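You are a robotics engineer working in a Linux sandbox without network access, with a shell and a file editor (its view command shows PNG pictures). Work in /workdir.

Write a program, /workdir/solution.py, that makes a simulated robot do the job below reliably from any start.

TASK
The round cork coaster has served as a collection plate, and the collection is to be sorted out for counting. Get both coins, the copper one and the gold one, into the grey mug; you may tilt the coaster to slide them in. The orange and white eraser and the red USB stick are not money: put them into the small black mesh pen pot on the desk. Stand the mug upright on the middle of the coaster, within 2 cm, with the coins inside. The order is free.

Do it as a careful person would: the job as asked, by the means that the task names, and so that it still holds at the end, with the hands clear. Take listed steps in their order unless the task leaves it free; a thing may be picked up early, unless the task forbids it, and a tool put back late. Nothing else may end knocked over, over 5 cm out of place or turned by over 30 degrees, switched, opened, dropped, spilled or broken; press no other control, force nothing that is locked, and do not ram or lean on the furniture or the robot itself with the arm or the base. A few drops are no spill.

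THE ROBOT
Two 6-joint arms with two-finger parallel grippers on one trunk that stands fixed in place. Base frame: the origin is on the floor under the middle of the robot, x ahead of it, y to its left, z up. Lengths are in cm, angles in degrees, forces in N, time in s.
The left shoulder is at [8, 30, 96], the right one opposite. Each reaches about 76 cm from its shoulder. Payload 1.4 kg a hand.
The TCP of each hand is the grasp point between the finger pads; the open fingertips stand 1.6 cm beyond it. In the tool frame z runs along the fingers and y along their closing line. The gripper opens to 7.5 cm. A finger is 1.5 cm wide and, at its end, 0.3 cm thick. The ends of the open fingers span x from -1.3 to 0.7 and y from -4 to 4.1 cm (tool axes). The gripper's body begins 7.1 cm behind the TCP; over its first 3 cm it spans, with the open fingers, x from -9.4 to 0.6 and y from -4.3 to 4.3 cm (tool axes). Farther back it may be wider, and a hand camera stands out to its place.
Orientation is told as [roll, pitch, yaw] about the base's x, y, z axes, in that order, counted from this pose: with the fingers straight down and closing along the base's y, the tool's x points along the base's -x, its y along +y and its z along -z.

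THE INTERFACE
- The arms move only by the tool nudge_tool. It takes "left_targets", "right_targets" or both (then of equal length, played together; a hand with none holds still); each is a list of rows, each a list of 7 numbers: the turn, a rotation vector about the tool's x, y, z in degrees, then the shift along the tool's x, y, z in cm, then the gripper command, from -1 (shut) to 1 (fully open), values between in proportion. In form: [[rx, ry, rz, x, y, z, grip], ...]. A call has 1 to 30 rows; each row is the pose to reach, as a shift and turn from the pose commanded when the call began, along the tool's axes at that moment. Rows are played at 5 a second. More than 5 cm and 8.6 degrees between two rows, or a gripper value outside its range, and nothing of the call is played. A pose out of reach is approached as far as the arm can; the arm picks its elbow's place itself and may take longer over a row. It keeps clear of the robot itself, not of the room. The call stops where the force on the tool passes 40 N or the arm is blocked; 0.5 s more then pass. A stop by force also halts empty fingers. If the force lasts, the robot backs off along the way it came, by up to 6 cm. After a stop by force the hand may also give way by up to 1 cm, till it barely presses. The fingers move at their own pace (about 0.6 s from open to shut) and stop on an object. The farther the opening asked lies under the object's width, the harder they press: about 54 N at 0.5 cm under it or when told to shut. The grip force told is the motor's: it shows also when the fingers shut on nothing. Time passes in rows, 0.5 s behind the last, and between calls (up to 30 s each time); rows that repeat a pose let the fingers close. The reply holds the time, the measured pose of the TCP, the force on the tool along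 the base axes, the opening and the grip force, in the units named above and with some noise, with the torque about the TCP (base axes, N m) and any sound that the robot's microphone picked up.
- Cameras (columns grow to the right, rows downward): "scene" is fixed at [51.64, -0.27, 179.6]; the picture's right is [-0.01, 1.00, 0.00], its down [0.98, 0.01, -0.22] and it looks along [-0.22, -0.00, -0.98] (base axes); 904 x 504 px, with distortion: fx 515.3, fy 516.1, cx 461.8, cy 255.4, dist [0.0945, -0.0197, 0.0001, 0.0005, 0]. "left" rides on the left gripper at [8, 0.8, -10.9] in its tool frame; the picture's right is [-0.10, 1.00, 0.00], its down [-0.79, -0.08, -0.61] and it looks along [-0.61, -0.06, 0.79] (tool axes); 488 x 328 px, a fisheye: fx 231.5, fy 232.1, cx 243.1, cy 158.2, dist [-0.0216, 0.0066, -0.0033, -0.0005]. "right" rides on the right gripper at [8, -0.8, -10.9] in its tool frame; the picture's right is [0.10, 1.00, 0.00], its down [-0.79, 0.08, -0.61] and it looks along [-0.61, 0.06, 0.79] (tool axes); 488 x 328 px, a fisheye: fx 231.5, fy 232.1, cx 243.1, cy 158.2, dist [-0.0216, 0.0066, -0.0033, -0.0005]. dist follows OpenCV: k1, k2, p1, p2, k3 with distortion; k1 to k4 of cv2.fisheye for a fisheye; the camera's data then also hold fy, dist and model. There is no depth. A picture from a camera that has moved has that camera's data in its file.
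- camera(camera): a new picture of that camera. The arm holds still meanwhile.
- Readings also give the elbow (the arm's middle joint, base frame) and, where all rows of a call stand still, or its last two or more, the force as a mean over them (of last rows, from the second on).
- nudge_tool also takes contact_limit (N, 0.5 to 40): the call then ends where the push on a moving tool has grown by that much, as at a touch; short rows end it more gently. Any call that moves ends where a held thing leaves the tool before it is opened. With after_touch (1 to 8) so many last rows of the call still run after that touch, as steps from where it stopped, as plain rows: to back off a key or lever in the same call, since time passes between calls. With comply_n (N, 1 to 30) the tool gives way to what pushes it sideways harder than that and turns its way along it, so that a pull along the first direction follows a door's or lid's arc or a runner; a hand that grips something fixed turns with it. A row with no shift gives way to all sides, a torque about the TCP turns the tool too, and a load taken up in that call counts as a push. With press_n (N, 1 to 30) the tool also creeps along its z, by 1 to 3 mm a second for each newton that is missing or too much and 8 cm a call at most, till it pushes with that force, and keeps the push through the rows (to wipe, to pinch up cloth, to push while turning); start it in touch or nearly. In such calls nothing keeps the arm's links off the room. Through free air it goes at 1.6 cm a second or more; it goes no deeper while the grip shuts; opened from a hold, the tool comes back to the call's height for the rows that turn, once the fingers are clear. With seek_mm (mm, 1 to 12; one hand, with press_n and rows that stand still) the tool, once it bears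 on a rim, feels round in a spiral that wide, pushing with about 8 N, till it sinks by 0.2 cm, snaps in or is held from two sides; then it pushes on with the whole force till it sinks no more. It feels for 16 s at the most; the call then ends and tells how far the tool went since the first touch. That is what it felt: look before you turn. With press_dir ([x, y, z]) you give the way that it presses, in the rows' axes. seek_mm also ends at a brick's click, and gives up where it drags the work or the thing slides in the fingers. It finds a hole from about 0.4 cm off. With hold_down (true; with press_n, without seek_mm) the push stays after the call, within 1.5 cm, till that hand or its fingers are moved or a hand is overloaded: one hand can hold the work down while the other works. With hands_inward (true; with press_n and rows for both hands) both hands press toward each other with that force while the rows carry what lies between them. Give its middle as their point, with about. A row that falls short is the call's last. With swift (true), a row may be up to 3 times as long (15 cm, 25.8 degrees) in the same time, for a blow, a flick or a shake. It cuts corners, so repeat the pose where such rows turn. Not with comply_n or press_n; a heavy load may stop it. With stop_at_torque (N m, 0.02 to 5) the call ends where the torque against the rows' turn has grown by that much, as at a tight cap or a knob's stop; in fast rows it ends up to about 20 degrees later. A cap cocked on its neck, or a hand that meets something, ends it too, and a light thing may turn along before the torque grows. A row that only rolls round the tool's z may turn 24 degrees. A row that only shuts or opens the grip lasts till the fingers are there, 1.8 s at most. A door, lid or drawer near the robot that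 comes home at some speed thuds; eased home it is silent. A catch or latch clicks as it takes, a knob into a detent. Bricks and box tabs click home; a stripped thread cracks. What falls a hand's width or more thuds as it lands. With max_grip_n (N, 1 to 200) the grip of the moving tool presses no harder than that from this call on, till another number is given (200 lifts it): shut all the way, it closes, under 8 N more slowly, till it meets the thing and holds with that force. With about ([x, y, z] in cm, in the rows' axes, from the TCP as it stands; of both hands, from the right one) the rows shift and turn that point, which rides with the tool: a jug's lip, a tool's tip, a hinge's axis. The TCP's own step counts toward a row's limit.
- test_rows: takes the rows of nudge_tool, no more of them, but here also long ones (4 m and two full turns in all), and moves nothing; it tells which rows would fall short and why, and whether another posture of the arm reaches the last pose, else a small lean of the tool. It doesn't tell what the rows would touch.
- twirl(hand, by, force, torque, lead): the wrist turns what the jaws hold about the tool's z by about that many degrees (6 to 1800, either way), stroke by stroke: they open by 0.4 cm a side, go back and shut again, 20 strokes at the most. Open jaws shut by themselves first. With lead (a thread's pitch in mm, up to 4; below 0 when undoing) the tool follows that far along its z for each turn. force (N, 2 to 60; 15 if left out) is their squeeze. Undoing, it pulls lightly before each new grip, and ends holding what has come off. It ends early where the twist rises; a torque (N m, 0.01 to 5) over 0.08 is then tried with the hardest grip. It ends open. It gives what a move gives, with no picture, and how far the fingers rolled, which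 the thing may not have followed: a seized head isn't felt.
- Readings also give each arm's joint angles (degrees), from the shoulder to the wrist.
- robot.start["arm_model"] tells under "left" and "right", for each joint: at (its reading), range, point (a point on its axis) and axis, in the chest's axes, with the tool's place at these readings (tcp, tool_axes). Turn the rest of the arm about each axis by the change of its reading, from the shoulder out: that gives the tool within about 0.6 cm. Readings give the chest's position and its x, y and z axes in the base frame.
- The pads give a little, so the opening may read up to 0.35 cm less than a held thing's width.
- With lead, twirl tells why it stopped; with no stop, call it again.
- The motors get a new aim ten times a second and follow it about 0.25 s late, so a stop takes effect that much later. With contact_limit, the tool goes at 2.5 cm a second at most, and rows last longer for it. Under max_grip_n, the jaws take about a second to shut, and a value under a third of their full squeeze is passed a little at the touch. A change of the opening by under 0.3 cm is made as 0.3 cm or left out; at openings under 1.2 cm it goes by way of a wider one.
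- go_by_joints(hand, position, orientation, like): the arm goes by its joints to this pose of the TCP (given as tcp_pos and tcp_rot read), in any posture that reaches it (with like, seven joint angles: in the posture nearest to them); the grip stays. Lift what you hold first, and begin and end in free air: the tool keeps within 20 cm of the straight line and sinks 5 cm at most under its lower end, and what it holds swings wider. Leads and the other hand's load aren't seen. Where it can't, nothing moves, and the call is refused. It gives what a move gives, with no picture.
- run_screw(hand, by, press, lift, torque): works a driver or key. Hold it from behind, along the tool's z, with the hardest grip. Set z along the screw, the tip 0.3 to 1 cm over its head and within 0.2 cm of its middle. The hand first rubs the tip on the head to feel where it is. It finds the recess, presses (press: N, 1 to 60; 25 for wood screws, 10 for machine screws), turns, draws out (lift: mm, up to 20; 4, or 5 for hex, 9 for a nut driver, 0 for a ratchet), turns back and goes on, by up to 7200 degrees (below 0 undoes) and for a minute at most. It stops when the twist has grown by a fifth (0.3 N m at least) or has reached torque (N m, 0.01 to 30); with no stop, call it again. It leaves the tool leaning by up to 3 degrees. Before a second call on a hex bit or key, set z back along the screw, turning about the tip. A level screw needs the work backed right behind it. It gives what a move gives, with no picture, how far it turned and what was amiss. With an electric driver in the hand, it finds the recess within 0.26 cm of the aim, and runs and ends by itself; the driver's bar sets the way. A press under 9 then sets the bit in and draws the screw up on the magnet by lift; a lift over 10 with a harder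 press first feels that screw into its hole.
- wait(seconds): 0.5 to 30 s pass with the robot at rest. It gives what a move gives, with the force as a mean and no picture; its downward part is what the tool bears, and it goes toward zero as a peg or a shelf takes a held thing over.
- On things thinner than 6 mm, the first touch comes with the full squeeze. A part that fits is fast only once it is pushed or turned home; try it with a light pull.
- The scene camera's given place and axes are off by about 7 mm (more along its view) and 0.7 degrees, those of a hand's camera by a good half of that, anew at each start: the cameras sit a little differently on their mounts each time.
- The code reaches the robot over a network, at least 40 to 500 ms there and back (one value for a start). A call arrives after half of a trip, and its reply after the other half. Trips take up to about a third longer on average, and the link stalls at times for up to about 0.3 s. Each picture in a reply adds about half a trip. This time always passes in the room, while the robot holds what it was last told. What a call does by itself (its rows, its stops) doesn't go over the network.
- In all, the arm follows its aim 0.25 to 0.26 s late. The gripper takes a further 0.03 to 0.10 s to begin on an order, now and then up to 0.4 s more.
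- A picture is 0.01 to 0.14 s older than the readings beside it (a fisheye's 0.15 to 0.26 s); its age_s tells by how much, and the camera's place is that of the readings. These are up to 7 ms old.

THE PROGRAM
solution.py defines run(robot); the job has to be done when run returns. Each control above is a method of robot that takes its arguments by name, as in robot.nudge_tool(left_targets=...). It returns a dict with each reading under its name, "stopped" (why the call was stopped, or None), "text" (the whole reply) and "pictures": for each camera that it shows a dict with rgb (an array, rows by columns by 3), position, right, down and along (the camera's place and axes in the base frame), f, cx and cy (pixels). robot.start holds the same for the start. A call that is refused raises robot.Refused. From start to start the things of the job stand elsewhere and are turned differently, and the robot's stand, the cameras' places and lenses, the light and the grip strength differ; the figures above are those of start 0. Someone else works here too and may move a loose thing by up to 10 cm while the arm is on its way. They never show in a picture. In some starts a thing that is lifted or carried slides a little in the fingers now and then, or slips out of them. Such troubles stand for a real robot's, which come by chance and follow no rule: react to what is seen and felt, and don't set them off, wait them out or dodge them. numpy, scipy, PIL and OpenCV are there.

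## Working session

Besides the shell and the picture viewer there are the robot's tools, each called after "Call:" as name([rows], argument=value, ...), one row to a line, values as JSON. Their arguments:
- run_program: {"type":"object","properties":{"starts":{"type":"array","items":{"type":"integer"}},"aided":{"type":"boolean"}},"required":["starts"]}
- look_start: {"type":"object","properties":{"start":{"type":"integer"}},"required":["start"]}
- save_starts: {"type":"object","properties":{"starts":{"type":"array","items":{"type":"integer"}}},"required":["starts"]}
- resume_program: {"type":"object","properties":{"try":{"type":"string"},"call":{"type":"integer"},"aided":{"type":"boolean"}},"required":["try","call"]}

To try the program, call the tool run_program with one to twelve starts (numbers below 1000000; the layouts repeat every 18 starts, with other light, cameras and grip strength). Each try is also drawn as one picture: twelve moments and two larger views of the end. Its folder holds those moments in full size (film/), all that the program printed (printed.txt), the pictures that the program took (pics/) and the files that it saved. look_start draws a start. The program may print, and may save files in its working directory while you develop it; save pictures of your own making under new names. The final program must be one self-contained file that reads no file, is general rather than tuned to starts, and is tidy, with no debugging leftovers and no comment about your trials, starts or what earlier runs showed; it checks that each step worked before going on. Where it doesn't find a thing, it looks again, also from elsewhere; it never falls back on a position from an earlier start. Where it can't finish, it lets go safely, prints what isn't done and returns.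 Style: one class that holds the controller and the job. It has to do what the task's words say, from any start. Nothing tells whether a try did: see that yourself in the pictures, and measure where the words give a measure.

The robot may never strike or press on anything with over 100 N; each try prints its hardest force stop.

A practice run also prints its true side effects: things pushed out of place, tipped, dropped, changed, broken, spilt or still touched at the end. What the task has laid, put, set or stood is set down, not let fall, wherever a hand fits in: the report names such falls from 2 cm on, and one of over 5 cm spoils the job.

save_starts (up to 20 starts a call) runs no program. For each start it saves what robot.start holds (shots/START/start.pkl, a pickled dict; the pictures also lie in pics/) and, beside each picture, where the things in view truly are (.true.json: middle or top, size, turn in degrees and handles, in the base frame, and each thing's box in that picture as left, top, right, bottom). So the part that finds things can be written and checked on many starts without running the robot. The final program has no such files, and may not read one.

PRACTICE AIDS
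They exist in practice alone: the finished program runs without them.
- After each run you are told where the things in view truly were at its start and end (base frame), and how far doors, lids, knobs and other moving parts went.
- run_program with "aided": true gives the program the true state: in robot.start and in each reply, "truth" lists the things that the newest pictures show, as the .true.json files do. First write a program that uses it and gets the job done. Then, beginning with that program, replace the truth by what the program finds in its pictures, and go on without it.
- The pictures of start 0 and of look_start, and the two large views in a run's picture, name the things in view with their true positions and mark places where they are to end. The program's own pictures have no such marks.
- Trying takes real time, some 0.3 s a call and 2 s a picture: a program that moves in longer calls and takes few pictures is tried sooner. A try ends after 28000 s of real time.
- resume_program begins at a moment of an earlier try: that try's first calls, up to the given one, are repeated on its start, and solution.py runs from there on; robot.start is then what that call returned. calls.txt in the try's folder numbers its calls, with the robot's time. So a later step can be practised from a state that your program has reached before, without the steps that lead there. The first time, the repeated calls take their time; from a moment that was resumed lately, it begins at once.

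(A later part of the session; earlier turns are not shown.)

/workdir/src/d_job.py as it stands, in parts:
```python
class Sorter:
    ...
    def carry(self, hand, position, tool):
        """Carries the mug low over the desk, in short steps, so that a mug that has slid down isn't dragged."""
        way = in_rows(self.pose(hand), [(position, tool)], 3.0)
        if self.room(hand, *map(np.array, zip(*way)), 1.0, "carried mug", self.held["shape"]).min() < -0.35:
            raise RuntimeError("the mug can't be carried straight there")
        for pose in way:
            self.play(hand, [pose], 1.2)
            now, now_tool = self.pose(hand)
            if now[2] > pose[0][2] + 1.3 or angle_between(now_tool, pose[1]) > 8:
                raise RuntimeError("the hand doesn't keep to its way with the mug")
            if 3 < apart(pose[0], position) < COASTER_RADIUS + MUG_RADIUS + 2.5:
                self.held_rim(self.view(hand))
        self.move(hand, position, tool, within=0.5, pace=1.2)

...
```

```bash
cd /workdir && cat src/a_head.py src/c_arm.py; cat dev/tail.py dev/dragtest.py dev/slip.py build.sh
```

```text
"""Sorts out the collection plate: coins into the mug, the mug onto the coaster,
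the eraser and the USB stick into the pen pot.

The scene camera finds the things roughly. Before every touch the hand's own camera
finds them again, because the arms stand a little off their readings and things get moved.
Lengths are in cm; angles are in degrees unless they are joint angles.
"""
import cv2
import numpy as np
from scipy.optimize import least_squares
from scipy.spatial.transform import Rotation

HANDS = ("left", "right")
UP = np.array([0.0, 0.0, 1.0])

# The desk and the things on it.
DESK = 75.0
COASTER_RADIUS, COASTER_THICK = 5.0, 0.6
COIN_RADIUS, COIN_THICK = 1.2, 0.2
MUG_RADIUS, MUG_WALL, MUG_HEIGHT = 3.9, 0.4, 9.5
MUG_OUTLINE_SHIFT = 1.9  # the handle draws the middle of the mug's outline this far off its axis
POT_RADIUS, POT_HEIGHT = 4.0, 9.8
BARS = {  # whole length, length of the coloured part, width, height, hue of the coloured part
    "eraser": dict(length=6.2, coloured=4.0, width=2.2, height=1.2, hue=(14, 62), sleeve=True),
    "USB stick": dict(length=5.4, coloured=4.2, width=1.8, height=0.8, hue=(-25, 13), sleeve=False),
}
THINGS = ("mug", "coaster", "pen pot", *BARS)
LEAST_SCORES = {  # the match that a round thing needs at its last place, near it, and anywhere else
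    "coaster": (0.45, 0.45, 0.6), "mug": (0.6, 0.6, 0.75), "pen pot": (0.36, 0.46, 0.51)}

# The robot. Shapes of the hand are in tool axes, with y counted from the face of a finger.
FULL_OPEN, TIP = 7.5, 1.6
FINGER_FRONT = np.array([[0.55, 0.29, 1.6], [0.55, 0.45, 0.8], [0.55, 0.6, 0], [0.55, 0.77, -1],
                         [0.55, 1.18, -2], [0.55, 1.59, -3], [0.55, 2.02, -4], [0.55, 2.38, -5]])
FINGER_BACK = np.array([[-0.6, 0.03, 1.6], [-1.16, 0.05, 1], [-2.09, 0.08, 0], [-3.01, 0.13, -1],
                        [-3.93, 0.2, -2], [-4.85, 0.24, -3]])
PLATE_FRONT, PLATE_SIDE, PLATE_BOTTOM, PLATE_TOP = 16.3, 41.0, 85.0, 89.8
WORK_MIDDLE, WORK_REACH = np.array([42.0, -16.0, DESK]), 56
SHOULDERS, ARM_REACH = np.array([[8.0, 30.0], [8.0, -30.0]]), 70

# How things are handled.
TRAVEL_HEIGHT = 90.0
COIN_OPENING, RIM_OPENING, BAR_CLEARANCE = 3.7, 3.6, 1.4
RIM_GRIP_DEPTH = 2.4
MUG_LIFT = 2.0  # clears the coaster and flat clutter, and leaves a slipping mug little room to swing
LANDING_DRIFT = 0.3  # the soft wrist springs ahead as the mug's weight comes off it
OUT_OF_THE_CORNER = np.array([2.0, 0, 0])
NEAR = 12  # a thing is first looked for within this distance of where it was last seen
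COIN_IN_HAND = np.array([[-COIN_RADIUS, 0, TIP], [COIN_RADIUS, 0, TIP]])


# ------------------------------------------------------------------ geometry

def unit(degrees):
    """Level unit vectors with the given headings."""
    angle = np.radians(degrees)
    return np.stack([np.cos(angle), np.sin(angle), np.zeros_like(angle)], -1)


def heading(vector):
    return np.degrees(np.arctan2(vector[..., 1], vector[..., 0]))


def wrapped(degrees, period=360):
    return (degrees + period / 2) % period - period / 2


def at_height(xy, z):
    return np.array([xy[0], xy[1], z], float)


def apart(a, b):
    """Level distance between two places."""
    return float(np.hypot(a[0] - b[0], a[1] - b[1]))


def turn(vector):
    return Rotation.from_rotvec(vector, degrees=True).as_matrix()


def turn_vector(matrix):
    return Rotation.from_matrix(matrix).as_rotvec(degrees=True)


def tool_axes(yaw, lean=0.0, roll=0.0):
    """The tool's axes as columns. With a positive lean the fingers point ahead along the yaw."""
    angles = np.stack(np.broadcast_arrays(roll, -lean, yaw), -1)
    return Rotation.from_euler("xyz", angles, degrees=True).as_matrix() @ np.diag([-1.0, 1, -1])


def along_line(corners, count):
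    """Points spread over each piece of a polyline."""
    share = (np.arange(count) + 0.5) / count
    return (corners[:-1, None] + np.diff(corners, axis=0)[:, None] * share[:, None]).reshape(-1, 3)


def on_fingers(points, opening):
    """Points of one finger's shape, placed on both fingers."""
    return np.vstack([(points + [0, opening / 2, 0]) * [1, side, 1] for side in (-1, 1)])


# ------------------------------------------------------------------ the arms

def arm_of(start, hand):
    """The arm's model in the base frame, with the joint ranges that the plans keep to."""
    model = {key: np.array(value, float) for key, value in start["arm_model"][hand].items()}
    used = np.linalg.norm(model["axis"], axis=1) > 0.5
    chest, origin = np.array(start["chest axes"]).T, np.array(start["chest position"])
    axes = model["axis"][used] @ chest.T
    limits = model["range"][used] + [4, -4]
    limits[1, 0], limits[2, 0], limits[3, 1] = -12, 20, 68  # elbow not far back, arm not straight, wrist not folded
    return dict(used=used, at=np.radians(model["at"][used]), limits=np.radians(limits),
                points=model["point"][used] @ chest.T + origin, axes=axes / np.linalg.norm(axes, axis=1)[:, None],
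                tcp=chest @ model["tcp"] + origin, tool=Rotation.from_matrix(chest @ model["tool_axes"].T).as_matrix())


def forward(arm, joints):
    """For rows of joint angles: the TCP, the tool's axes, and a point and the axis of each joint."""
    rotation, shift = np.tile(np.eye(3), (len(joints), 1, 1)), np.zeros((len(joints), 3))
    points, axes = [], []
    for point, axis, angle in zip(arm["points"], arm["axes"], (joints - arm["at"]).T):
        points.append(rotation @ point + shift)
        axes.append(rotation @ axis)
        rotation = rotation @ Rotation.from_rotvec(np.outer(angle, axis)).as_matrix()
        shift = points[-1] - rotation @ point
    return rotation @ arm["tcp"] + shift, rotation @ arm["tool"], np.stack(points, 1), np.stack(axes, 1)


def inverse(arm, positions, tools):
    """Joint angles for rows of tool poses, and which of the poses they reach."""
    joints = np.tile(arm["at"], (len(positions), 1))
    joints[:, 0] = np.radians(heading(positions - arm["points"][0])) * arm["axes"][0, 2]
    for _ in range(25):
        tcp, tool, points, axes = forward(arm, joints)
        miss = np.hstack([positions - tcp, 20 * Rotation.from_matrix(tools @ tool.swapaxes(1, 2)).as_rotvec()])
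        if np.abs(miss).max() < 0.02:
            break
        jacobian = np.concatenate([np.cross(axes, tcp[:, None] - points), 20 * axes], 2)
        step = np.linalg.solve(jacobian @ jacobian.swapaxes(1, 2) + np.eye(6), jacobian @ miss[..., None])[..., 0]
        step *= 0.5 / np.maximum(np.abs(step).max(1, keepdims=True), 0.5)
        joints = np.clip(joints + step, *arm["limits"].T)
    return joints, np.abs(miss).max(1) < 0.1


def finger_shape(opening):
    """Points along the edges of both fingers."""
    front = np.vstack([FINGER_FRONT, [0.55, 2.6, -7.1]])
    back = np.vstack([FINGER_BACK, [-9.4, 0.3, -7.1]])
    edges = [np.vstack([line[:1], along_line(line, 2), line[-1:]]) for line in (front, front * [1, 0, 1], back)]
    return on_fingers(np.vstack(edges), opening)


def hand_shape(hand, opening):
    """Balls that stand for the fingers, the gripper's body and the camera: middles and radii."""
    fingers = finger_shape(opening)
    body = box(np.linspace(-9.4, 0.6, 5), np.linspace(-4.3, 4.3, 4), [-7.1, -10])
    side = 0.8 if hand == "left" else -0.8
    balls = np.array([[8, side, -10.9, 1.9], [5, side, -11.5, 1.2], [2, side, -12, 1.2],
                      [-4.4, 0, -13, 2.9], [-4.4, 0, -17, 2.9]])
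    return np.vstack([fingers, body, balls[:, :3]]), np.r_[np.zeros(len(fingers) + len(body)), balls[:, 3]]


def handle_points(rim, way):
    return rim + np.outer([4.9, 6.0, 6.9, 6.9], unit(way)) - np.outer([2.2, 2.2, 3.2, 5.0], UP)


def distance_to_tube(points, top, radius, wall):
    offset = points - top
    sideways = np.abs(np.hypot(offset[..., 0], offset[..., 1]) - radius + wall / 2) - wall / 2
    return np.hypot(np.maximum(sideways, 0), np.maximum(offset[..., 2], 0))


def choices(*values):
    """All combinations of the values, as one array for each."""
    return [grid.ravel() for grid in np.meshgrid(*[np.asarray(v, float) for v in values], indexing="ij")]


def resting_positions(place, floor, tools, aims, opening):
    """TCP positions that put each tool's point of aim over the place, with the fingertips on the floor."""
    tips = on_fingers(np.array([FINGER_FRONT[0], FINGER_BACK[0]]), opening)
    positions = place - (tools @ aims[..., None])[..., 0]
    positions[:, 2] = floor - (tools[:, 2] @ tips.T).min(1)
    return positions


def in_rows(start, path, pace):
    """The path of poses from the start, cut into steps that make a row each."""
    rows = []
    for position, tool in path:
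        shift, twist = position - start[0], turn_vector(tool @ start[1].T)
        count = max(1, int(np.ceil(max(np.linalg.norm(shift) / pace, np.linalg.norm(twist) / 5.5))))
        rows += [(start[0] + shift * k / count, turn(twist * k / count) @ start[1]) for k in range(1, count + 1)]
        start = position, tool
    return rows


def angle_between(tool, other):
    return np.linalg.norm(turn_vector(tool @ other.T), axis=-1)



# ================= DEV TAIL =================
import time as _time, pickle as _pickle, traceback as _tb, types as _types
_LOG = [None]; _DEPTH = [0]; _QUIET = [0]; _LAST = {}; _SPY = [None]
def _log(*a):
    print(f"[{_SPY[0].n:3d} {_SPY[0].clock:5.0f}]", ' ' * _DEPTH[0], *a, file=_LOG[0], flush=True)
def _euler(t):
    e = Rotation.from_matrix(t @ np.diag([-1., 1, -1])).as_euler('xyz', degrees=True)
    return f"y{e[2]:.0f}/l{-e[1]:.0f}/r{e[0]:.0f}"
def _s(x):
    if isinstance(x, np.ndarray):
        if x.shape == (3, 3): return _euler(x)
        return str(np.round(x, 1).tolist()).replace(' ', '') if x.size <= 3 else f'<{x.shape}>'
    if isinstance(x, dict):
        if 'rgb' in x: return f"<{x.get('camera')}>"
        return '{' + ' '.join(f"{k}={_s(v)}" for k, v in x.items() if k in ('hand', 'cost', 'position', 'tool', 'swing', 'width')) + '}'
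    if isinstance(x, (list, tuple)): return '(' + ','.join(_s(v) for v in x[:5]) + ')'
    if isinstance(x, (float, np.floating)): return f"{x:.2f}"
    if callable(x): return 'f'
    return str(x)
class _Spy:
    def __init__(s, robot):
        s.r, s.start, s.n, s.clock, s.rec = robot, robot.start, 0, 0, []
        s.Refused = robot.Refused
    def __getattr__(s, k):
        def call(**kw):
            r = getattr(s.r, k)(**kw)
            s.n += 1; s.clock = r.get('clock', s.clock) or s.clock
            s.rec.append((k, kw, dict(r, pictures={c: {a: b for a, b in p.items() if a != 'rgb'} for c, p in (r.get('pictures') or {}).items()})))
            if k == 'nudge_tool':
                h = 'left' if 'left_targets' in kw else 'right'; rows = kw[h + '_targets']
                o = {a: (np.round(b, 1).tolist() if a == 'press_dir' else b) for a, b in kw.items() if 'targets' not in a and a != 'press_dir'}
                _log(f". {h[0]} {len(rows)}r {o or ''} -> {_s(np.array(r[h+'_tcp_pos']))} {_s(np.array(r[h+'_tcp_rot']))} w={r[h+'_opening']} F={_s(np.array(r[h+'_wrist_force']))}",
                     r['stopped'] and 'STOP ' + r['stopped'][:110] or '', r.get('heard') and 'HEARD ' + str(r['heard']) or '')
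            return r
        return call
def _trace(name):
    f = getattr(Sorter, name)
    leaf = name in ('held_rim', 'spot', 'spot_coins', 'stray_coins', 'notice_moves', 'workable', 'best_hand', 'view')
    def g(self, *a, **k):
        if name == 'level' and a[0] in self.levelled: return
        if name == 'spot' and a[0]['camera'] == 'scene' and _QUIET[0]: return f(self, *a, **k)
        _QUIET[0] += name == 'notice_moves'
        head = name + ' ' + ' '.join([_s(v) for v in a] + [f"{x}={_s(v)}" for x, v in k.items()])
        if not leaf: _log(head)
        _DEPTH[0] += 1
        try:
            r = f(self, *a, **k)
        except (RuntimeError, LookupError, ValueError) as e:
            if not hasattr(e, 'seen'): e.seen = 1; _log("!!!", repr(e), "" if type(e) in (RuntimeError, LookupError) else _tb.format_exc())
            raise
        finally:
            _DEPTH[0] -= 1; _QUIET[0] -= name == 'notice_moves'
        extra = ''
        if name == 'spot' and r:
            extra = f"{_s(self.places[a[1]])} {_s(self.yaws.get(a[1]) or '')}" + (f" sh{_s(self.shift[a[0]['camera']])}" if a[0]['camera'] in HANDS else '')
        if name == 'level':
            _log('  levelled', _s(self.shift[a[0]]), _s(turn_vector(self.tilt[a[0]])), [(_s(m[0]), _s(m[1])) for m in self.mounts[a[0]]])
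        if name == 'spot' and a[0]['camera'] == 'scene' and r and _LAST.get(a[1]) is not None and apart(_LAST[a[1]], self.places[a[1]]) < .5: DEBUG.clear(); return r
        if name == 'spot' and a[0]['camera'] == 'scene' and r: _LAST[a[1]] = self.places[a[1]]
        if leaf or DEBUG:
            _log((head if leaf else '') + ' =>', '' if name == 'workable' else _s(r), extra, str(DEBUG[:1 if name == 'spot' and a[1] in BARS else 3])[:90].replace("'", '') if DEBUG else '')
        DEBUG.clear(); DEBUG2.clear()
        return r
    setattr(Sorter, name, g)
for _n in [n for n, v in vars(Sorter).items() if isinstance(v, _types.FunctionType) and n in (
        'spot spot_coins stray_coins workable best_hand travel lower press_down grasp release park survey level home_in straddle '
        'drop_into move_coin coin_on_desk notice_moves coin_on_coaster pull_coaster pinch place_mug carry set_down stow take_bar check_load in_pot '
        'put_back drag free_bar held_rim take_up mind_slip touch_down reach_into prepare finish count_coins relay push_clear sweep coins_in check_mug check_all').split()]:
    _trace(_n)
def run(robot, logname='log.txt'):
    _LOG[0] = open(logname, 'w'); spy = _SPY[0] = _Spy(robot); t0 = _time.process_time()
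    S = _SPY[0].S = Sorter(spy)
    try:
        (globals().get('DEV_MAIN') or Sorter.run)(S)
    except Exception:
        _log(_tb.format_exc()); print(_tb.format_exc()[-700:])
        if logname != 'log.txt': raise
    finally:
        print(f"calls {spy.n}, clock {spy.clock:.0f}, cpu {_time.process_time() - t0:.0f}")
        if logname == 'log.txt':
            _pickle.dump((dict(robot.start, pictures={}), spy.rec), open('rec.pkl', 'wb'))

def DEV_MAIN(S):
    S.persist(S.prepare, 2); S.persist(S.move_coin)
    home = S.places['coaster']; pull = (home - S.places['mug']) * [1, 1, 0]; pull *= 6.5 / np.linalg.norm(pull)
    try:
        spots = home + 3.6 * unit(heading(pull) + 180 + np.array([0, -30, 30, -60, 60]))
        hand = S.best_hand(lambda h: S.plan_drag(h, spots, [0]*5, pull)['cost'], 'push'); S.level(hand)
        S.drag(S.plan_drag(hand, spots, [0]*5, pull), pull)
    except RuntimeError as e: print(e)
    S.taken.add('mug')
    print(S.persist(S.place_mug), 'drift', S.coaster_drift.round(1))
    for name in BARS:
        S.survey(name); before = S.places[name]
        S.persist(lambda: S.free_bar('right', name) or True)
        S.survey(name); print(name, (S.places[name] - before).round(1))
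        print(S.persist(lambda: S.stow(name)))
    S.park_both()

# emulated slips: name -> list of (height of the hand over the grasp, distance from the grasp) at which the fingers let go once
_SLIPS = {'coin': [(2.5, 0), (8, 6)], 'mug': [(0.5, 8)], 'eraser': [(2.5, 0)], 'USB stick': [(8, 5)]}
_send = Sorter.send
def _slipping(self, hand, rows, **o):
    if self.held and self.held['hand'] == hand and _SLIPS.get(self.held['name']) and not o:
        h, d = _SLIPS[self.held['name']][0]; p, t = self.pose(hand); p0 = self.held['pose'][0]
        ks = [k for k, r in enumerate(rows) if (p + t @ r[3:])[2] - p0[2] > h and apart(p + t @ r[3:], p0) >= d]
        if ks:
            _SLIPS[self.held['name']].pop(0); k = ks[0]; rows = list(rows) + [rows[-1]] * max(0, k + 4 - len(rows))
            g = lambda i: 2 * (self.held['width'] + 0.6) / FULL_OPEN - 1 if k <= i < k + 2 else -1
            real = self.robot.r.nudge_tool
            class _R:
                def __getattr__(s, a): return getattr(rr, a)
                def nudge_tool(s, **kw):
                    kw[hand + '_targets'] = [r[:6] + [g(i)] for i, r in enumerate(kw[hand + '_targets'])]
                    return rr.nudge_tool(**kw)
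            rr = self.robot.r; self.robot.r = _R(); _log('EMULATED SLIP', self.held['name'], k, len(rows))
            try: return _send(self, hand, rows[:30])
            finally: self.robot.r = rr
    return _send(self, hand, rows, **o)
Sorter.send = _slipping
#!/bin/bash
# usage: build.sh [extra dev files]
cd /workdir; cat src/a_head.py src/b_vision.py src/c_arm.py src/d_job.py dev/tail.py "$@" > solution.py; python3 -m py_compile solution.py && rm -rf __pycache__
```

```bash
cd /workdir && cat src/b_vision.py
```

```text
# ------------------------------------------------------------------ pictures

def project(view, points):
    """Pixels at which the view shows the points."""
    x, y, z = np.moveaxis((points - view["position"]) @ view["axes"], -1, 0)
    k = view["dist"]
    if view["model"] == "fisheye":
        radius = np.hypot(x, y) + 1e-9
        angle = np.arctan2(radius, z)
        scale = angle * np.polyval([k[3], k[2], k[1], k[0], 1], angle ** 2) / radius
        u, v = x * scale, y * scale
    else:
        x, y = x / np.maximum(z, 1), y / np.maximum(z, 1)
        square = np.minimum(x * x + y * y, 2.0)
        scale = np.polyval([k[4], k[1], k[0], 1], square)
        u = x * scale + 2 * k[2] * x * y + k[3] * (square + 2 * x * x)
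        v = y * scale + 2 * k[3] * x * y + k[2] * (square + 2 * y * y)
    return np.stack([view["cx"] + view["f"] * u, view["cy"] + view["fy"] * v], -1)


def sample(image, pixels):
    pixels = np.asarray(pixels, np.float32)
    return cv2.remap(image, pixels[..., 0], pixels[..., 1], cv2.INTER_LINEAR)


def blurred(image, sigma):
    return cv2.GaussianBlur(image, (0, 0), sigma)


def balanced(rgb):
    """The picture without its colour cast: the desk and the robot, its least warm parts, become grey."""
    rgb = rgb.astype(np.float32)
    patches = cv2.blur(rgb, (5, 5))[::4, ::4].reshape(-1, 3)
    patches = patches[(patches.min(1) > 12) & (patches.max(1) < 200)]
    if len(patches) < 100:
        return rgb
    warmth = patches[:, 0] / patches[:, 2]
    low, high = np.percentile(warmth, [10, 40])
    grey = patches[(warmth >= low) & (warmth <= high)].mean(0)
    return rgb * (grey.mean() / grey)


def corrected(view, error):
    """The view tilted about its pivot by error[0] and error[1], and raised by error[2]."""
    tilt = turn([error[0], error[1], 0])
    position = view["pivot"] + tilt @ (view["position"] - view["pivot"]) + error[2] * UP
    return dict(view, position=position, axes=tilt @ view["axes"])


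def posed(view, position, tool):
    """A hand's view, given in tool axes, for the hand at a pose."""
    return dict(view, position=position + tool @ view["position"], axes=tool @ view["axes"], pivot=position)


def plan_view(view, centre, reach, height, step):
    """A level square as seen from straight above: its picture, where it is visible, its points."""
    ticks = np.arange(-reach, reach + step / 2, step)
    points = np.stack(np.meshgrid(centre[0] + ticks, centre[1] + ticks, [height], indexing="ij"), -1)[:, :, 0]
    pixels = project(view, points)
    sight = view["position"] - points
    usable = (sight[..., 2] > 0.22 * np.linalg.norm(sight, axis=-1)) & (points[..., 0] > PLATE_FRONT - 6)
    usable &= np.linalg.norm(points[..., None, :2] - SHOULDERS, axis=-1).min(-1) < ARM_REACH
    return sample(view["rgb"], pixels), (sample(view["clear"], pixels) > 0.99) & usable, points


def corkiness(rgb):
    return np.log(np.maximum(rgb[..., 0] - 0.7 * rgb[..., 2], 0) + 15)


def whiteness(rgb):
    return np.log(rgb.min(-1) + 15)


def brightness(rgb):
    return np.log(rgb.mean(-1) + 15)


def log_colours(rgb):
    return np.log(rgb + 15)


def saturation(rgb):
    return 1 - (rgb.min(-1) + 8) / (rgb.max(-1) + 8)


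def slopes(image, sigma):
    """Gradients along the first and the second axis, each with a channel axis."""
    return [np.atleast_3d(g) for g in np.gradient(blurred(image, sigma), axis=(0, 1))]


def edge_directions(image, sigma, faint):
    """The direction of edges and lines of either polarity, as doubled angles."""
    a, b = slopes(image, sigma)
    energy = (a * a + b * b + faint ** 2).sum(-1)
    return (a * a - b * b).sum(-1) / energy, (2 * a * b).sum(-1) / energy


def ring_score(image, seen, radius, width, faint, falling):
    """For each pixel, how well a circle round it follows edges (if falling: edges that are darker outside)."""
    size = int(radius + 3 * width)
    a, b = np.mgrid[-size:size + 1, -size:size + 1]
    ring = np.exp(-0.5 * ((np.hypot(a, b) - radius) / width) ** 2)
    ring /= ring.sum()
    angle = np.arctan2(b, a)
    if falling:
        a, b = (g[..., 0] for g in slopes(image, 1.0))
        fields = [-g / np.sqrt(a * a + b * b + faint ** 2) for g in (a, b)]
    else:
        fields, angle = edge_directions(image, 0.8, faint), 2 * angle
    seen = cv2.erode(seen.astype(np.float32), np.ones((3, 3)))

    def summed(field, kernel):
        return cv2.filter2D(field * seen, -1, kernel.astype(np.float32), borderType=cv2.BORDER_CONSTANT)

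    total = summed(fields[0], ring * np.cos(angle)) + summed(fields[1], ring * np.sin(angle))
    return total / np.maximum(summed(np.ones_like(seen), ring), 0.55)


def disc_mean(values, seen, radius):
    disc = cv2.getStructuringElement(cv2.MORPH_ELLIPSE, (2 * int(radius) + 1,) * 2).astype(np.float32)
    seen = seen.astype(np.float32)
    return cv2.filter2D(values * seen, -1, disc) / np.maximum(cv2.filter2D(seen, -1, disc), 1)


def find_edges(image, clear, pixels, normals, reach, falling):
    """The strongest edge near each pixel along its normal, and whether it can be trusted."""
    offsets = np.arange(-reach - 1, reach + 1.01, 0.25)
    lines = pixels[:, None] + offsets[:, None] * normals[:, None]
    sideways = normals[:, None, ::-1] * [1, -1]
    values = sum(np.atleast_3d(sample(image, lines + k * sideways)) for k in (-1, 0, 1)) / 3
    fall = values[:, :-8] - values[:, 8:]
    strength = fall[..., 0] if falling else np.sqrt((fall ** 2).mean(-1))
    best = strength.argmax(1)
    good = (sample(clear, lines).min(1) > 0.99) & (strength.max(1) > 0.05)
    good &= (best > 0) & (best < strength.shape[1] - 1)
    return pixels + offsets[4:-4][best, None] * normals, good


def image_normals(view, points, tangents):
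    """Pixels of points on an outline and its normals there; they point outward on a circle seen from above."""
    pixels = project(view, points)
    along = project(view, points + 0.05 * tangents) - pixels
    return pixels, along[:, ::-1] * [-1, 1] / np.linalg.norm(along, axis=1)[:, None]


def fit_circles(view, image, state, circles, falling, reaches):
    """Fits level circles (radius, height) round one centre to the picture's edges.

    The state is that centre and the error of the view. Gives the middle of the first circle,
    the error and the share of the outline that lies on edges.
    """
    angles = np.arange(0, 360, 4)
    shape = np.vstack([radius * unit(angles) + height * UP for radius, height in circles])
    tangents = np.tile(unit(angles + 90), (len(circles), 1))
    image, doubt, misfit = blurred(image, 0.7), np.array(view["doubt"])[[0, 0, 1]], np.zeros(0)
    for reach in reaches:
        pixels, normals = image_normals(corrected(view, state[2:]), shape + at_height(state, 0), tangents)
        edges, good = find_edges(image, view["clear"], pixels, normals, reach, falling)
        if good.sum() < 12:
            break

        def residuals(s):
            off = project(corrected(view, s[2:]), shape[good] + at_height(s, 0)) - edges[good]
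            return (off * normals[good]).sum(1)

        soft = max(0.5, reach / 5)
        for _ in range(3):
            weights = 0.4 / np.hypot(1, residuals(state) / soft)
            state = least_squares(lambda s: np.r_[weights * residuals(s), s[2:] / doubt], state, max_nfev=4).x
        misfit = residuals(state)
    return at_height(state, circles[0][1]), state[2:], float((np.abs(misfit) < 1.0).sum() / len(shape))


def round_thing_scores(view, name, centre, reach, floor):
    """How much each place looks like the coaster, the mug or the pen pot, and those places."""
    step = 0.2

    def ring(feature, radius, height, width, faint, falling):
        rgb, seen, points = plan_view(view, centre, reach + 5, height, step)
        score = ring_score(feature(rgb), seen, radius / step, width / step, faint, falling)
        return score, rgb, seen, points

    if name == "coaster":
        score, rgb, seen, points = ring(corkiness, COASTER_RADIUS, DESK + COASTER_THICK, 0.2, 0.06, True)
        cork = disc_mean(saturation(rgb), seen, COASTER_RADIUS / step)
        return score * np.clip(cork / 0.12, 0, 1), points
    if name == "mug":
        outer, _, _, points = ring(whiteness, MUG_RADIUS, floor + MUG_HEIGHT, 0.15, 0.045, True)
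        if view["model"] != "fisheye":
            return outer, points
        inner = ring(whiteness, MUG_RADIUS - MUG_WALL - 0.05, floor + MUG_HEIGHT, 0.15, 0.045, True)[0]
        return 0.7 * (outer - inner), points  # from near by, the rim shows as a bright line
    rim, rgb, seen, points = ring(brightness, POT_RADIUS - 0.15, DESK + POT_HEIGHT, 0.18, 0.015, False)
    foot = ring(brightness, POT_RADIUS - 0.2, DESK + 0.3, 0.22, 0.015, False)[0]
    pale = disc_mean(brightness(rgb), seen, POT_RADIUS / step) - cv2.blur(brightness(rgb), (90, 90))
    score = (rim + foot + 2 * np.minimum(rim, foot)) / 4 * np.clip((0.25 - pale) / 0.2, 0, 1)
    if view["model"] == "fisheye":  # a leaning hand may see the rim alone
        score = np.maximum(score, 0.5 * rim * (np.linalg.norm((points - centre)[..., :2], axis=-1) < 2.5))
    return score, points


def find_round_thing(view, name, centre, reach, floor=DESK):
    """The middle of the top of the coaster, the mug or the pen pot and the view's error, or None."""
    tilt, lift = view["doubt"]
    across = unit(heading(at_height(centre, 0) - view["position"]) + 90)[:2]
    tilts = (0, -tilt, tilt) if tilt > 2 else (0,)
    lifts = (0, -lift, lift) if lift else (0,)
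    best = 0, centre, None
    for error in (np.r_[a * across, b] for a in tilts for b in lifts):
        score, points = round_thing_scores(corrected(view, error), name, centre, reach, floor)
        peak = np.unravel_index(score.argmax(), score.shape)
        if score[peak] > best[0]:
            best = score[peak], points[peak], error
    score, place, guess = best
    DEBUG.append((name, round(float(score), 2)))
    in_place, moved, anywhere = LEAST_SCORES[name]
    if score < (anywhere if reach > NEAR else moved if apart(place, centre) > 3 else in_place - 0.08 * (lift > 0)):
        return None
    if not lift:
        return place, guess
    feature, circles = {
        "coaster": (corkiness, [(COASTER_RADIUS, DESK + COASTER_THICK)]),
        "mug": (whiteness, [(MUG_RADIUS, floor + MUG_HEIGHT - 0.15)]),
        "pen pot": (brightness, [(POT_RADIUS - 0.15, DESK + POT_HEIGHT), (POT_RADIUS - 0.2, DESK + 0.3)])}[name]
    reaches = (4, 3) if name == "pen pot" else (7, 5, 3, 2)
    place, error, share = fit_circles(view, feature(view["rgb"]), np.r_[place[:2], guess], circles,
                                      name != "pen pot", reaches)
    DEBUG.append(('share', round(share, 2), error.round(1).tolist()))
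    return (place, error) if share > (0.35 if name == "mug" else 0.2) else None


def find_bar(view, name, centre, reach):
    """The middle of the eraser or the USB stick and the heading of its pale end, or None."""
    bar, step = BARS[name], 0.08 if view["model"] == "fisheye" else 0.14
    rgb, seen, points = plan_view(view, centre, reach + 4, DESK + bar["height"], step)
    colour = colour_of(blurred(rgb, 1.0), name) * seen
    fringe = cv2.dilate((~seen).astype(np.uint8), np.ones((5, 5))) > 0
    best = 1.5 if view["model"] == "fisheye" and reach <= NEAR else 1.0, None
    for level in (14, 30, 60, 100):
        seeds = cv2.morphologyEx((colour > level).astype(np.uint8), cv2.MORPH_CLOSE, np.ones((5, 5)))
        _, labels, stats, _ = cv2.connectedComponentsWithStats(seeds)
        area = stats[:, cv2.CC_STAT_AREA] * step ** 2
        for label in np.flatnonzero((area > 4) & (area < 30)):
            blob = labels == label
            strength = np.percentile(colour[blob], 75)
            if strength < max(22, 1.3 * level):
                continue
            blob &= colour > 0.45 * strength
            doubt, pose = match_bar(view, bar, points[blob], step)
            doubt += 0.3 * (apart(pose[0], centre) > 3 and (blob & fringe).any())  # it may be part of something else
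            DEBUG.append((round(float(doubt), 2), pose[0][:2].round(1).tolist())); DEBUG.sort(key=lambda d: str(d[0]))
            if doubt < best[0]:
                best = doubt, pose
    return best[1]


def colour_of(rgb, name):
    """How strongly each pixel has the colour of the eraser's sleeve or of the USB stick's body."""
    hue = wrapped(cv2.cvtColor(rgb / 255, cv2.COLOR_RGB2HSV)[..., 0])
    low, high = BARS[name]["hue"]
    return np.ptp(rgb, axis=-1) * ((hue > low) & (hue < high))


def match_bar(view, bar, points, step):
    """Fits a bar's coloured part to a blob. Gives a doubt (under 1 for a match), the bar's middle and heading."""
    sight = points.mean(0) - view["position"]
    ways, yaws = unit(np.arange(0, 360, 7.5)), np.arange(0.0, 180, 1.0)
    extent = (points @ ways.T).max(0) + step / 2
    centre = 2 * extent @ ways / len(ways)
    fits = []
    for width, height, unlikely in ((bar["width"], bar["height"], 0), (bar["height"], bar["width"], 0.3)):
        smears = np.tile(sight * [1, 1, 0] / -sight[2] * height, (len(yaws), 1))
        if bar["sleeve"]:  # its colour runs down the sides, but not down the ends
            smears *= np.clip(np.abs((smears * unit(yaws + 90)).sum(1, keepdims=True)) / 0.7, 0, 1)
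        model = (bar["coloured"] * np.abs(unit(yaws) @ ways.T) + width * np.abs(unit(yaws + 90) @ ways.T)
                 + np.abs(smears @ ways.T)) / 2
        misfit = extent - ways @ centre - model
        best = misfit.std(1).argmin()
        doubt = np.hypot(misfit[best].std() / 0.25, misfit[best].mean() / 0.5) + unlikely
        top = at_height(centre, points[0, 2]) + smears[best] / 2 + sight / sight[2] * (height - bar["height"])
        fits.append((doubt, top, yaws[best]))
    doubt, top, yaw = min(fits, key=lambda fit: fit[0])

    def whiteness_at(way):
        spots = [top + (bar["length"] / 2 + a) * unit(way) + b * unit(way + 90) - 0.2 * UP
                 for a in (-0.2, 0.2) for b in (-0.3, 0.3)]
        return whiteness(sample(view["rgb"], project(view, np.array([spots])))).mean()

    ends = [whiteness_at(yaw + flip) for flip in (0, 180)]
    yaw += 180 * np.argmax(ends)
    doubt += 0.4 * max(0.0, 1 - abs(ends[0] - ends[1]) / 0.3)
    middle = at_height(top, DESK + bar["height"] / 2) + (bar["length"] - bar["coloured"]) / 2 * unit(yaw)
    return doubt, (middle, yaw)


def coin_scores(view, centre, reach, coaster=None):
    """How much each place on the desk, or on the coaster if given, looks like a coin, and those places."""
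    step = 0.07 if view["model"] == "fisheye" else 0.15
    floor = DESK if coaster is None else coaster[2]
    rgb, seen, points = plan_view(view, centre, reach + 2, floor + COIN_THICK / 2, step)
    if coaster is not None:
        seen &= np.linalg.norm(points - coaster, axis=-1) < COASTER_RADIUS - 0.35
    colours = log_colours(rgb)
    outline = ring_score(colours, seen, COIN_RADIUS / step, 0.09 / step + 0.2, 0.025, False)
    inner, outer = (np.dstack([disc_mean(colours[..., k], seen, share * COIN_RADIUS / step) for k in range(3)])
                    for share in (0.9, 1.5))
    contrast = 0.6 * np.abs((inner - outer).mean(-1)) + np.ptp(inner - outer, axis=-1)
    return outline * np.clip(contrast / 0.09, 0.3, 1), points


def peaks(score, points, least, spacing):
    """The places of the highest scores, best first and at least spacing apart."""
    score, found = score.copy(), []
    while score.max() > least:
        found.append(points[np.unravel_index(score.argmax(), score.shape)])
        DEBUG.append(('peak', round(float(score.max()), 2), found[-1][:2].round(1).tolist()))
        score[np.linalg.norm(points - found[-1], axis=-1) < spacing] = 0
    return found


def handle_scores(view, rim):
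    """For every tenth degree round the mug, how much a handle seems to stand out there."""
    ways = unit(np.arange(0, 360, 10))[:, None, None]
    across = np.cross(UP, ways)
    arc = np.array([[4.7, -1.5], [5.3, -1.4], [5.9, -1.5], [6.5, -1.8], [7.0, -2.4]])[None, :, None]
    points = rim + arc[..., :1] * ways + arc[..., 1:] * UP + np.array([-1.1, 0, 1.1])[:, None] * across
    pixels = project(view, points).reshape(36, -1, 2)
    values = sample(blurred(whiteness(view["rgb"]), 0.8), pixels).reshape(36, -1, 3)
    clear = sample(view["clear"], pixels).reshape(36, -1, 3).min(-1)
    return (np.clip(values[..., 1] - values[..., ::2].max(-1), -0.1, 0.4) * clear).mean(1)


def mount_shift(view, opening):
    """How far a hand's camera sits from its told place, from the outline of the fingers. All in tool axes."""
    lines = [on_fingers(line, opening).reshape(2, -1, 3)[side] for line in (FINGER_FRONT, FINGER_BACK) for side in (0, 1)]
    points = np.vstack([along_line(line, 3) for line in lines])
    tangents = np.vstack([np.repeat(np.diff(line, axis=0), 3, axis=0) for line in lines])
    image = log_colours(view["rgb"])
    ticks = np.arange(-1.2, 1.21, 0.15)
    shifts = np.stack(np.meshgrid(ticks, ticks, ticks), -1).reshape(-1, 3)
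    pixels = project(view, points - shifts[:, None])
    down, right = image_normals(view, points, tangents)[1].T[::-1]
    first, second = (sample(blurred(field, 1.2), pixels) for field in edge_directions(image, 0.9, 0.02))
    score = (first * (down ** 2 - right ** 2) + second * 2 * down * right).mean(1) - 0.02 * (shifts ** 2).sum(1)
    shift = shifts[score.argmax()]
    for reach in (4, 2):
        pixels, normals = image_normals(view, points - shift, tangents)
        edges, good = find_edges(blurred(image, 0.9), np.ones_like(view["clear"]), pixels, normals, reach, False)
        shift = least_squares(lambda s: np.r_[((project(view, points - s) - edges) * normals).sum(1)[good], s],
                              shift, loss="cauchy", f_scale=0.7).x
    return shift, score.max()


def hide(view, points):
    """Marks the outline of a convex body as blocked in the view."""
    ahead = points[(points - view["position"]) @ view["axes"][:, 2] > 1]
    if len(ahead) > 2:
        cv2.fillConvexPoly(view["clear"], cv2.convexHull(project(view, ahead).astype(np.int32)), 0)


def cylinder(top, radius, height):
    ring = top + radius * unit(np.arange(0, 360, 15))
    return np.vstack([ring, ring - height / 2 * UP, ring - height * UP])


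def box(xs, ys, zs):
    return np.stack(np.meshgrid(xs, ys, zs), -1).reshape(-1, 3).astype(float)

DEBUG = []; DEBUG2 = []
```

```bash
cd /workdir && sed -i 's/angle_between(now_tool, pose\[1\]) > 8:/angle_between(now_tool, pose[1]) > 14:/' src/d_job.py && ./build.sh dev/dragtest.py && grep -n "> 14:" src/d_job.py
```

```text
843:            if now[2] > pose[0][2] + 1.3 or angle_between(now_tool, pose[1]) > 14:
```

Call:
run_program(starts=[75,72])

```text
start 75: the program ran to its end; ended at 436 s after 350 calls; force stops 0; side effects: none; picture: runs/023_start75/film.png
truly, at the start (base frame, cm): coin middle [25.4, 3.6, 75.7], turned -144.0 degrees; mug middle [41.2, -4.3, 79.7], turned -45.0 degrees; coin middle [22.1, 1.2, 75.7], turned -144.0 degrees; eraser middle [50.6, -7.1, 75.6], turned -142.0 degrees; pen pot middle [61.9, -24.1, 79.9], turned 95.0 degrees; red usb stick middle [45.9, -22.6, 75.4], turned 143.0 degrees; coaster top [24.0, 2.0, 75.6], turned -144.0 degrees; buckle watch strap middle [39.2, 20.6, 75.2], turned to 0.9 degrees (shut -20.0, open 75.0); blue phone middle [29.5, 30.2, 75.4], turned 56.0 degrees; phone charging disc middle [56.0, 35.5, 88.1], turned to -0.0 degrees (shut 0.0, open 73.0); smart watch middle [43.1, 17.0, 75.5], turned 47.0 degrees; charging stand middle [58.9, 34.6, 81.7], turned -34.0 degrees; long watch strap middle [47.9, 12.5, 75.2], turned to 0.8 degrees (shut -20.0, open 75.0); pen middle [44.8, 9.4, 75.5], turned -43.0 degrees; control key middle [57.0, 14.9, 77.6], slid to -0.0 (shut 0.0, open 0.4); caps lock key middle [60.1, 17.2, 77.7], slid to -0.0 (shut 0.0, open 0.4)
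truly, at the end (base frame, cm): coin middle [19.0, 2.1, 76.4], turned 27.0 degrees; mug middle [21.7, 1.8, 80.3], turned -53.0 degrees; coin middle [20.9, 2.6, 76.5], turned -152.0 degrees; eraser middle [61.7, -24.2, 76.0], turned 158.0 degrees; pen pot middle [61.6, -24.4, 79.9], turned 93.0 degrees; red usb stick middle [61.7, -24.6, 77.0], turned 66.0 degrees; coaster top [21.5, 2.1, 75.6], turned -148.0 degrees; buckle watch strap middle [39.2, 20.6, 75.2], turned to 0.9 degrees (shut -20.0, open 75.0); blue phone middle [29.5, 30.2, 75.4], turned 56.0 degrees; phone charging disc middle [56.0, 35.5, 88.1], turned to -0.0 degrees (shut 0.0, open 73.0); smart watch middle [43.1, 17.0, 75.5], turned 47.0 degrees; charging stand middle [58.9, 34.6, 81.7], turned -34.0 degrees; long watch strap middle [47.9, 12.5, 75.2], turned to 0.8 degrees (shut -20.0, open 75.0); pen middle [44.8, 9.4, 75.5], turned -43.0 degrees; control key middle [57.0, 14.9, 77.6], slid to -0.0 (shut 0.0, open 0.4); caps lock key middle [60.1, 17.2, 77.7], slid to -0.0 (shut 0.0, open 0.4)
truly, parts that move: buckle watch strap turns from -20 (shut) to 75 (open) degrees: 0.9 at the start, 0.9 to 0.9 on the way, 0.9 at the end; phone charging disc turns from 0 (shut) to 73 (open) degrees: -0 at the start, -0 to -0 on the way, -0 at the end; long watch strap turns from -20 (shut) to 75 (open) degrees: 0.8 at the start, 0.8 to 0.8 on the way, 0.8 at the end; control key slides from 0 (shut) to 4 (open) mm: -0 at the start, -0 to -0 on the way, -0 at the end; caps lock key slides from 0 (shut) to 4 (open) mm: -0 at the start, -0 to -0 on the way, -0 at the end; earbud case lid turns from 0 (shut) to 105 (open) degrees: -0 at the start, -0 to -0 on the way, -0 at the end; space bar slides from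 0 (shut) to 4 (open) mm: -0 at the start, -0 to -0 on the way, -0 at the end; second alt key slides from 0 (shut) to 4 (open) mm: -0 at the start, -0 to -0 on the way, -0 at the end
True drift [-2.8  0.6  0. ]
eraser [-2.3  4.6  0. ]
True
USB stick [ 0.1 -4.6  0. ]
True
calls 350, clock 436, cpu 26

start 72: the program ran to its end; ended at 448 s after 294 calls; force stops 0; side effects: none; picture: runs/023_start72/film.png
truly, at the start (base frame, cm): coin middle [26.4, 18.8, 75.7], turned 102.0 degrees; mug middle [39.4, -7.4, 79.7], turned -45.0 degrees; coin middle [25.5, 22.7, 75.7], turned 102.0 degrees; eraser middle [58.2, -8.7, 75.6], turned -150.0 degrees; pen pot middle [58.1, -23.3, 79.9], turned -119.0 degrees; red usb stick middle [45.9, -15.6, 75.4], turned 143.0 degrees; coaster top [25.5, 20.6, 75.6], turned 102.0 degrees; buckle watch strap middle [39.2, 27.7, 75.2], turned to 0.9 degrees (shut -20.0, open 75.0); smart watch middle [43.1, 24.0, 75.5], turned 47.0 degrees; blue phone middle [29.5, 37.3, 75.4], turned 56.0 degrees; long watch strap middle [47.9, 19.6, 75.2], turned to 0.8 degrees (shut -20.0, open 75.0); pen middle [44.8, 16.5, 75.5], turned -43.0 degrees; phone charging disc middle [56.0, 42.6, 88.1], turned to -0.0 degrees (shut 0.0, open 73.0); coaster middle [25.5, 20.6, 75.3], turned 102.0 degrees; control key middle [57.0, 22.0, 77.6], slid to -0.0 (shut 0.0, open 0.4); shift key middle [59.1, 22.6, 77.6], slid to -0.0 (shut 0.0, open 0.4)
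truly, at the end (base frame, cm): mug middle [24.5, 22.0, 80.3], turned -70.0 degrees; coin middle [23.9, 23.6, 76.6], turned 79.0 degrees; eraser middle [63.6, -16.7, 76.0], turned 45.0 degrees; pen pot middle [63.4, -16.6, 79.9], turned -121.0 degrees; red usb stick middle [64.4, -16.3, 77.0], turned 133.0 degrees; buckle watch strap middle [39.2, 27.7, 75.2], turned to 0.9 degrees (shut -20.0, open 75.0); smart watch middle [43.1, 24.0, 75.5], turned 47.0 degrees; blue phone middle [29.5, 37.3, 75.4], turned 56.0 degrees; long watch strap middle [47.9, 19.6, 75.2], turned to 0.8 degrees (shut -20.0, open 75.0); pen middle [44.8, 16.5, 75.5], turned -43.0 degrees; control key middle [57.0, 22.0, 77.6], slid to -0.0 (shut 0.0, open 0.4); coaster middle [23.9, 23.2, 75.3], turned 103.0 degrees; shift key middle [59.1, 22.6, 77.6], slid to -0.0 (shut 0.0, open 0.4); caps lock key middle [60.1, 24.2, 77.7], slid to -0.0 (shut 0.0, open 0.4); system key middle [58.6, 20.2, 77.6], slid to -0.0 (shut 0.0, open 0.4); tab key middle [61.4, 25.7, 77.8], slid to -0.0 (shut 0.0, open 0.4)
truly, parts that move: buckle watch strap turns from -20 (shut) to 75 (open) degrees: 0.9 at the start, 0.9 to 0.9 on the way, 0.9 at the end; long watch strap turns from -20 (shut) to 75 (open) degrees: 0.8 at the start, 0.8 to 0.8 on the way, 0.8 at the end; phone charging disc turns from 0 (shut) to 73 (open) degrees: -0 at the start, -0 to -0 on the way, -0 at the end; control key slides from 0 (shut) to 4 (open) mm: -0 at the start, -0 to -0 on the way, -0 at the end; shift key slides from 0 (shut) to 4 (open) mm: -0 at the start, -0 to -0 on the way, -0 at the end; system key slides from 0 (shut) to 4 (open) mm: -0 at the start, -0 to -0 on the way, -0 at the end; earbud case lid turns from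 0 (shut) to 105 (open) degrees: -0 at the start, -0 to -0 on the way, -0 at the end; alt key slides from 0 (shut) to 4 (open) mm: -0 at the start, -0 to -0 on the way, -0 at the end
True drift [-1.6  2.2  0. ]
eraser [-4.4  2.1  0. ]
True
USB stick [-5.2  2.7  0. ]
True
calls 294, clock 447, cpu 22
```

```bash
cd /workdir && ls runs/023_start72 | head -20; cat dev/mugs.py; ./build.sh
```

```text
calls.txt
film
film.png
log.txt
pics
printed.txt
rec.pkl
solution.py
import glob,re,numpy as np,sys
np.set_printoptions(precision=1,suppress=True,floatmode='fixed',sign=' ')
V=lambda s:np.array([float(x) for x in s.split(',')])
u=lambda d:np.array([np.cos(np.radians(d)),np.sin(np.radians(d))])
rows=[]
for f in sorted(glob.glob('/workdir/runs/*/log.txt')):
    if f<'/workdir/runs/'+(sys.argv[1] if len(sys.argv)>1 else '016'): continue
    L=open(f).read().split('\n'); st=None; sh={}; co=None; pos={}
    for l in L:
        m=re.search(r'spot <(left|right)> (\w+).*=> True \[(.*?)\] *([\d.]*) *sh\[(.*?)\]',l)
        if m: sh[m[1]]=V(m[5]); 
        if m and m[2]=='mug': mug=V(m[3]); yaw=float(m[4])
        if m and m[2]=='coaster': co=V(m[3])
        m=re.search(r'spot <scene> coaster.*=> True \[(.*?)\]',l)
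        if m and not (st and st.get('rel') is not None): co=V(m[1])
        m=re.search(r'\. ([lr]) \d+r.*-> \[(.*?)\] \[(.*?)\]',l)
        if m: p,r=V(m[2]),V(m[3])
        m=re.search(r'grasp (\w+) mug',l)
        if m: st=dict(h=m[1],sh0=sh[m[1]].copy(),p0=p,r0=r,mug=mug,yaw=yaw)
        if st and '!!!' in l: st=None
        if st and 'set_down' in l: st['pre']=p; st['rpre']=r; st['sh1']=sh[st['h']].copy(); st['co']=co
        if st and 'release' in l and 'pre' in st: st['rel']=p; st['rrel']=r; st['k']=0
        elif st and 'rel' in st and 'after' not in st and ' -> ' in l: st['after']=p
        m=re.search(r'spot <scene> mug.*=> True \[(.*?)\] ([\d.]+)',l)
        if m and st and 'rel' in st:
            new=V(m[1])[:2]; y=float(m[2]); sw=st['rrel'][2]-st['r0'][2]
            goal=st['co'][:2]-0.63*u(st['yaw']+sw)
            R=np.array([u(sw),u(sw+90)]).T; off=R@((st['p0']+st['sh0']-st['mug'])[:2])
            T=np.array([u(st['rrel'][2]),u(st['rrel'][2]+90)]); side=np.sign(-(T@off)[1]); T[1]*=side
            err=new-goal; dsh=(st['sh1']-st['sh0'])[:2]; aim=(st['pre']+st['sh1'])[:2]-off-goal; dr=(st['rel']-st['pre'])[:2]; af=(st['after']-st['rel'])[:2]
            print(f.split('/')[-2].ljust(12),st['h'][0],'err',T@err,'dshift',T@dsh,'aim',T@aim,'drift',T@dr,'after',T@af,'resid',T@(err-aim-dr),'drot',st['rrel']-st['r0'])
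            rows.append(np.r_[T@err,T@dsh,T@aim,T@dr,T@af]); st=None
A=np.array(rows); np.set_printoptions(precision=2)
print(A.mean(0),A.std(0))
for k in(0,1):
    X=np.c_[A[:,2+k::2],np.ones(len(A))]; c=np.linalg.lstsq(X,A[:,k],rcond=None)[0]; print(c,(A[:,k]-X@c).std())
```

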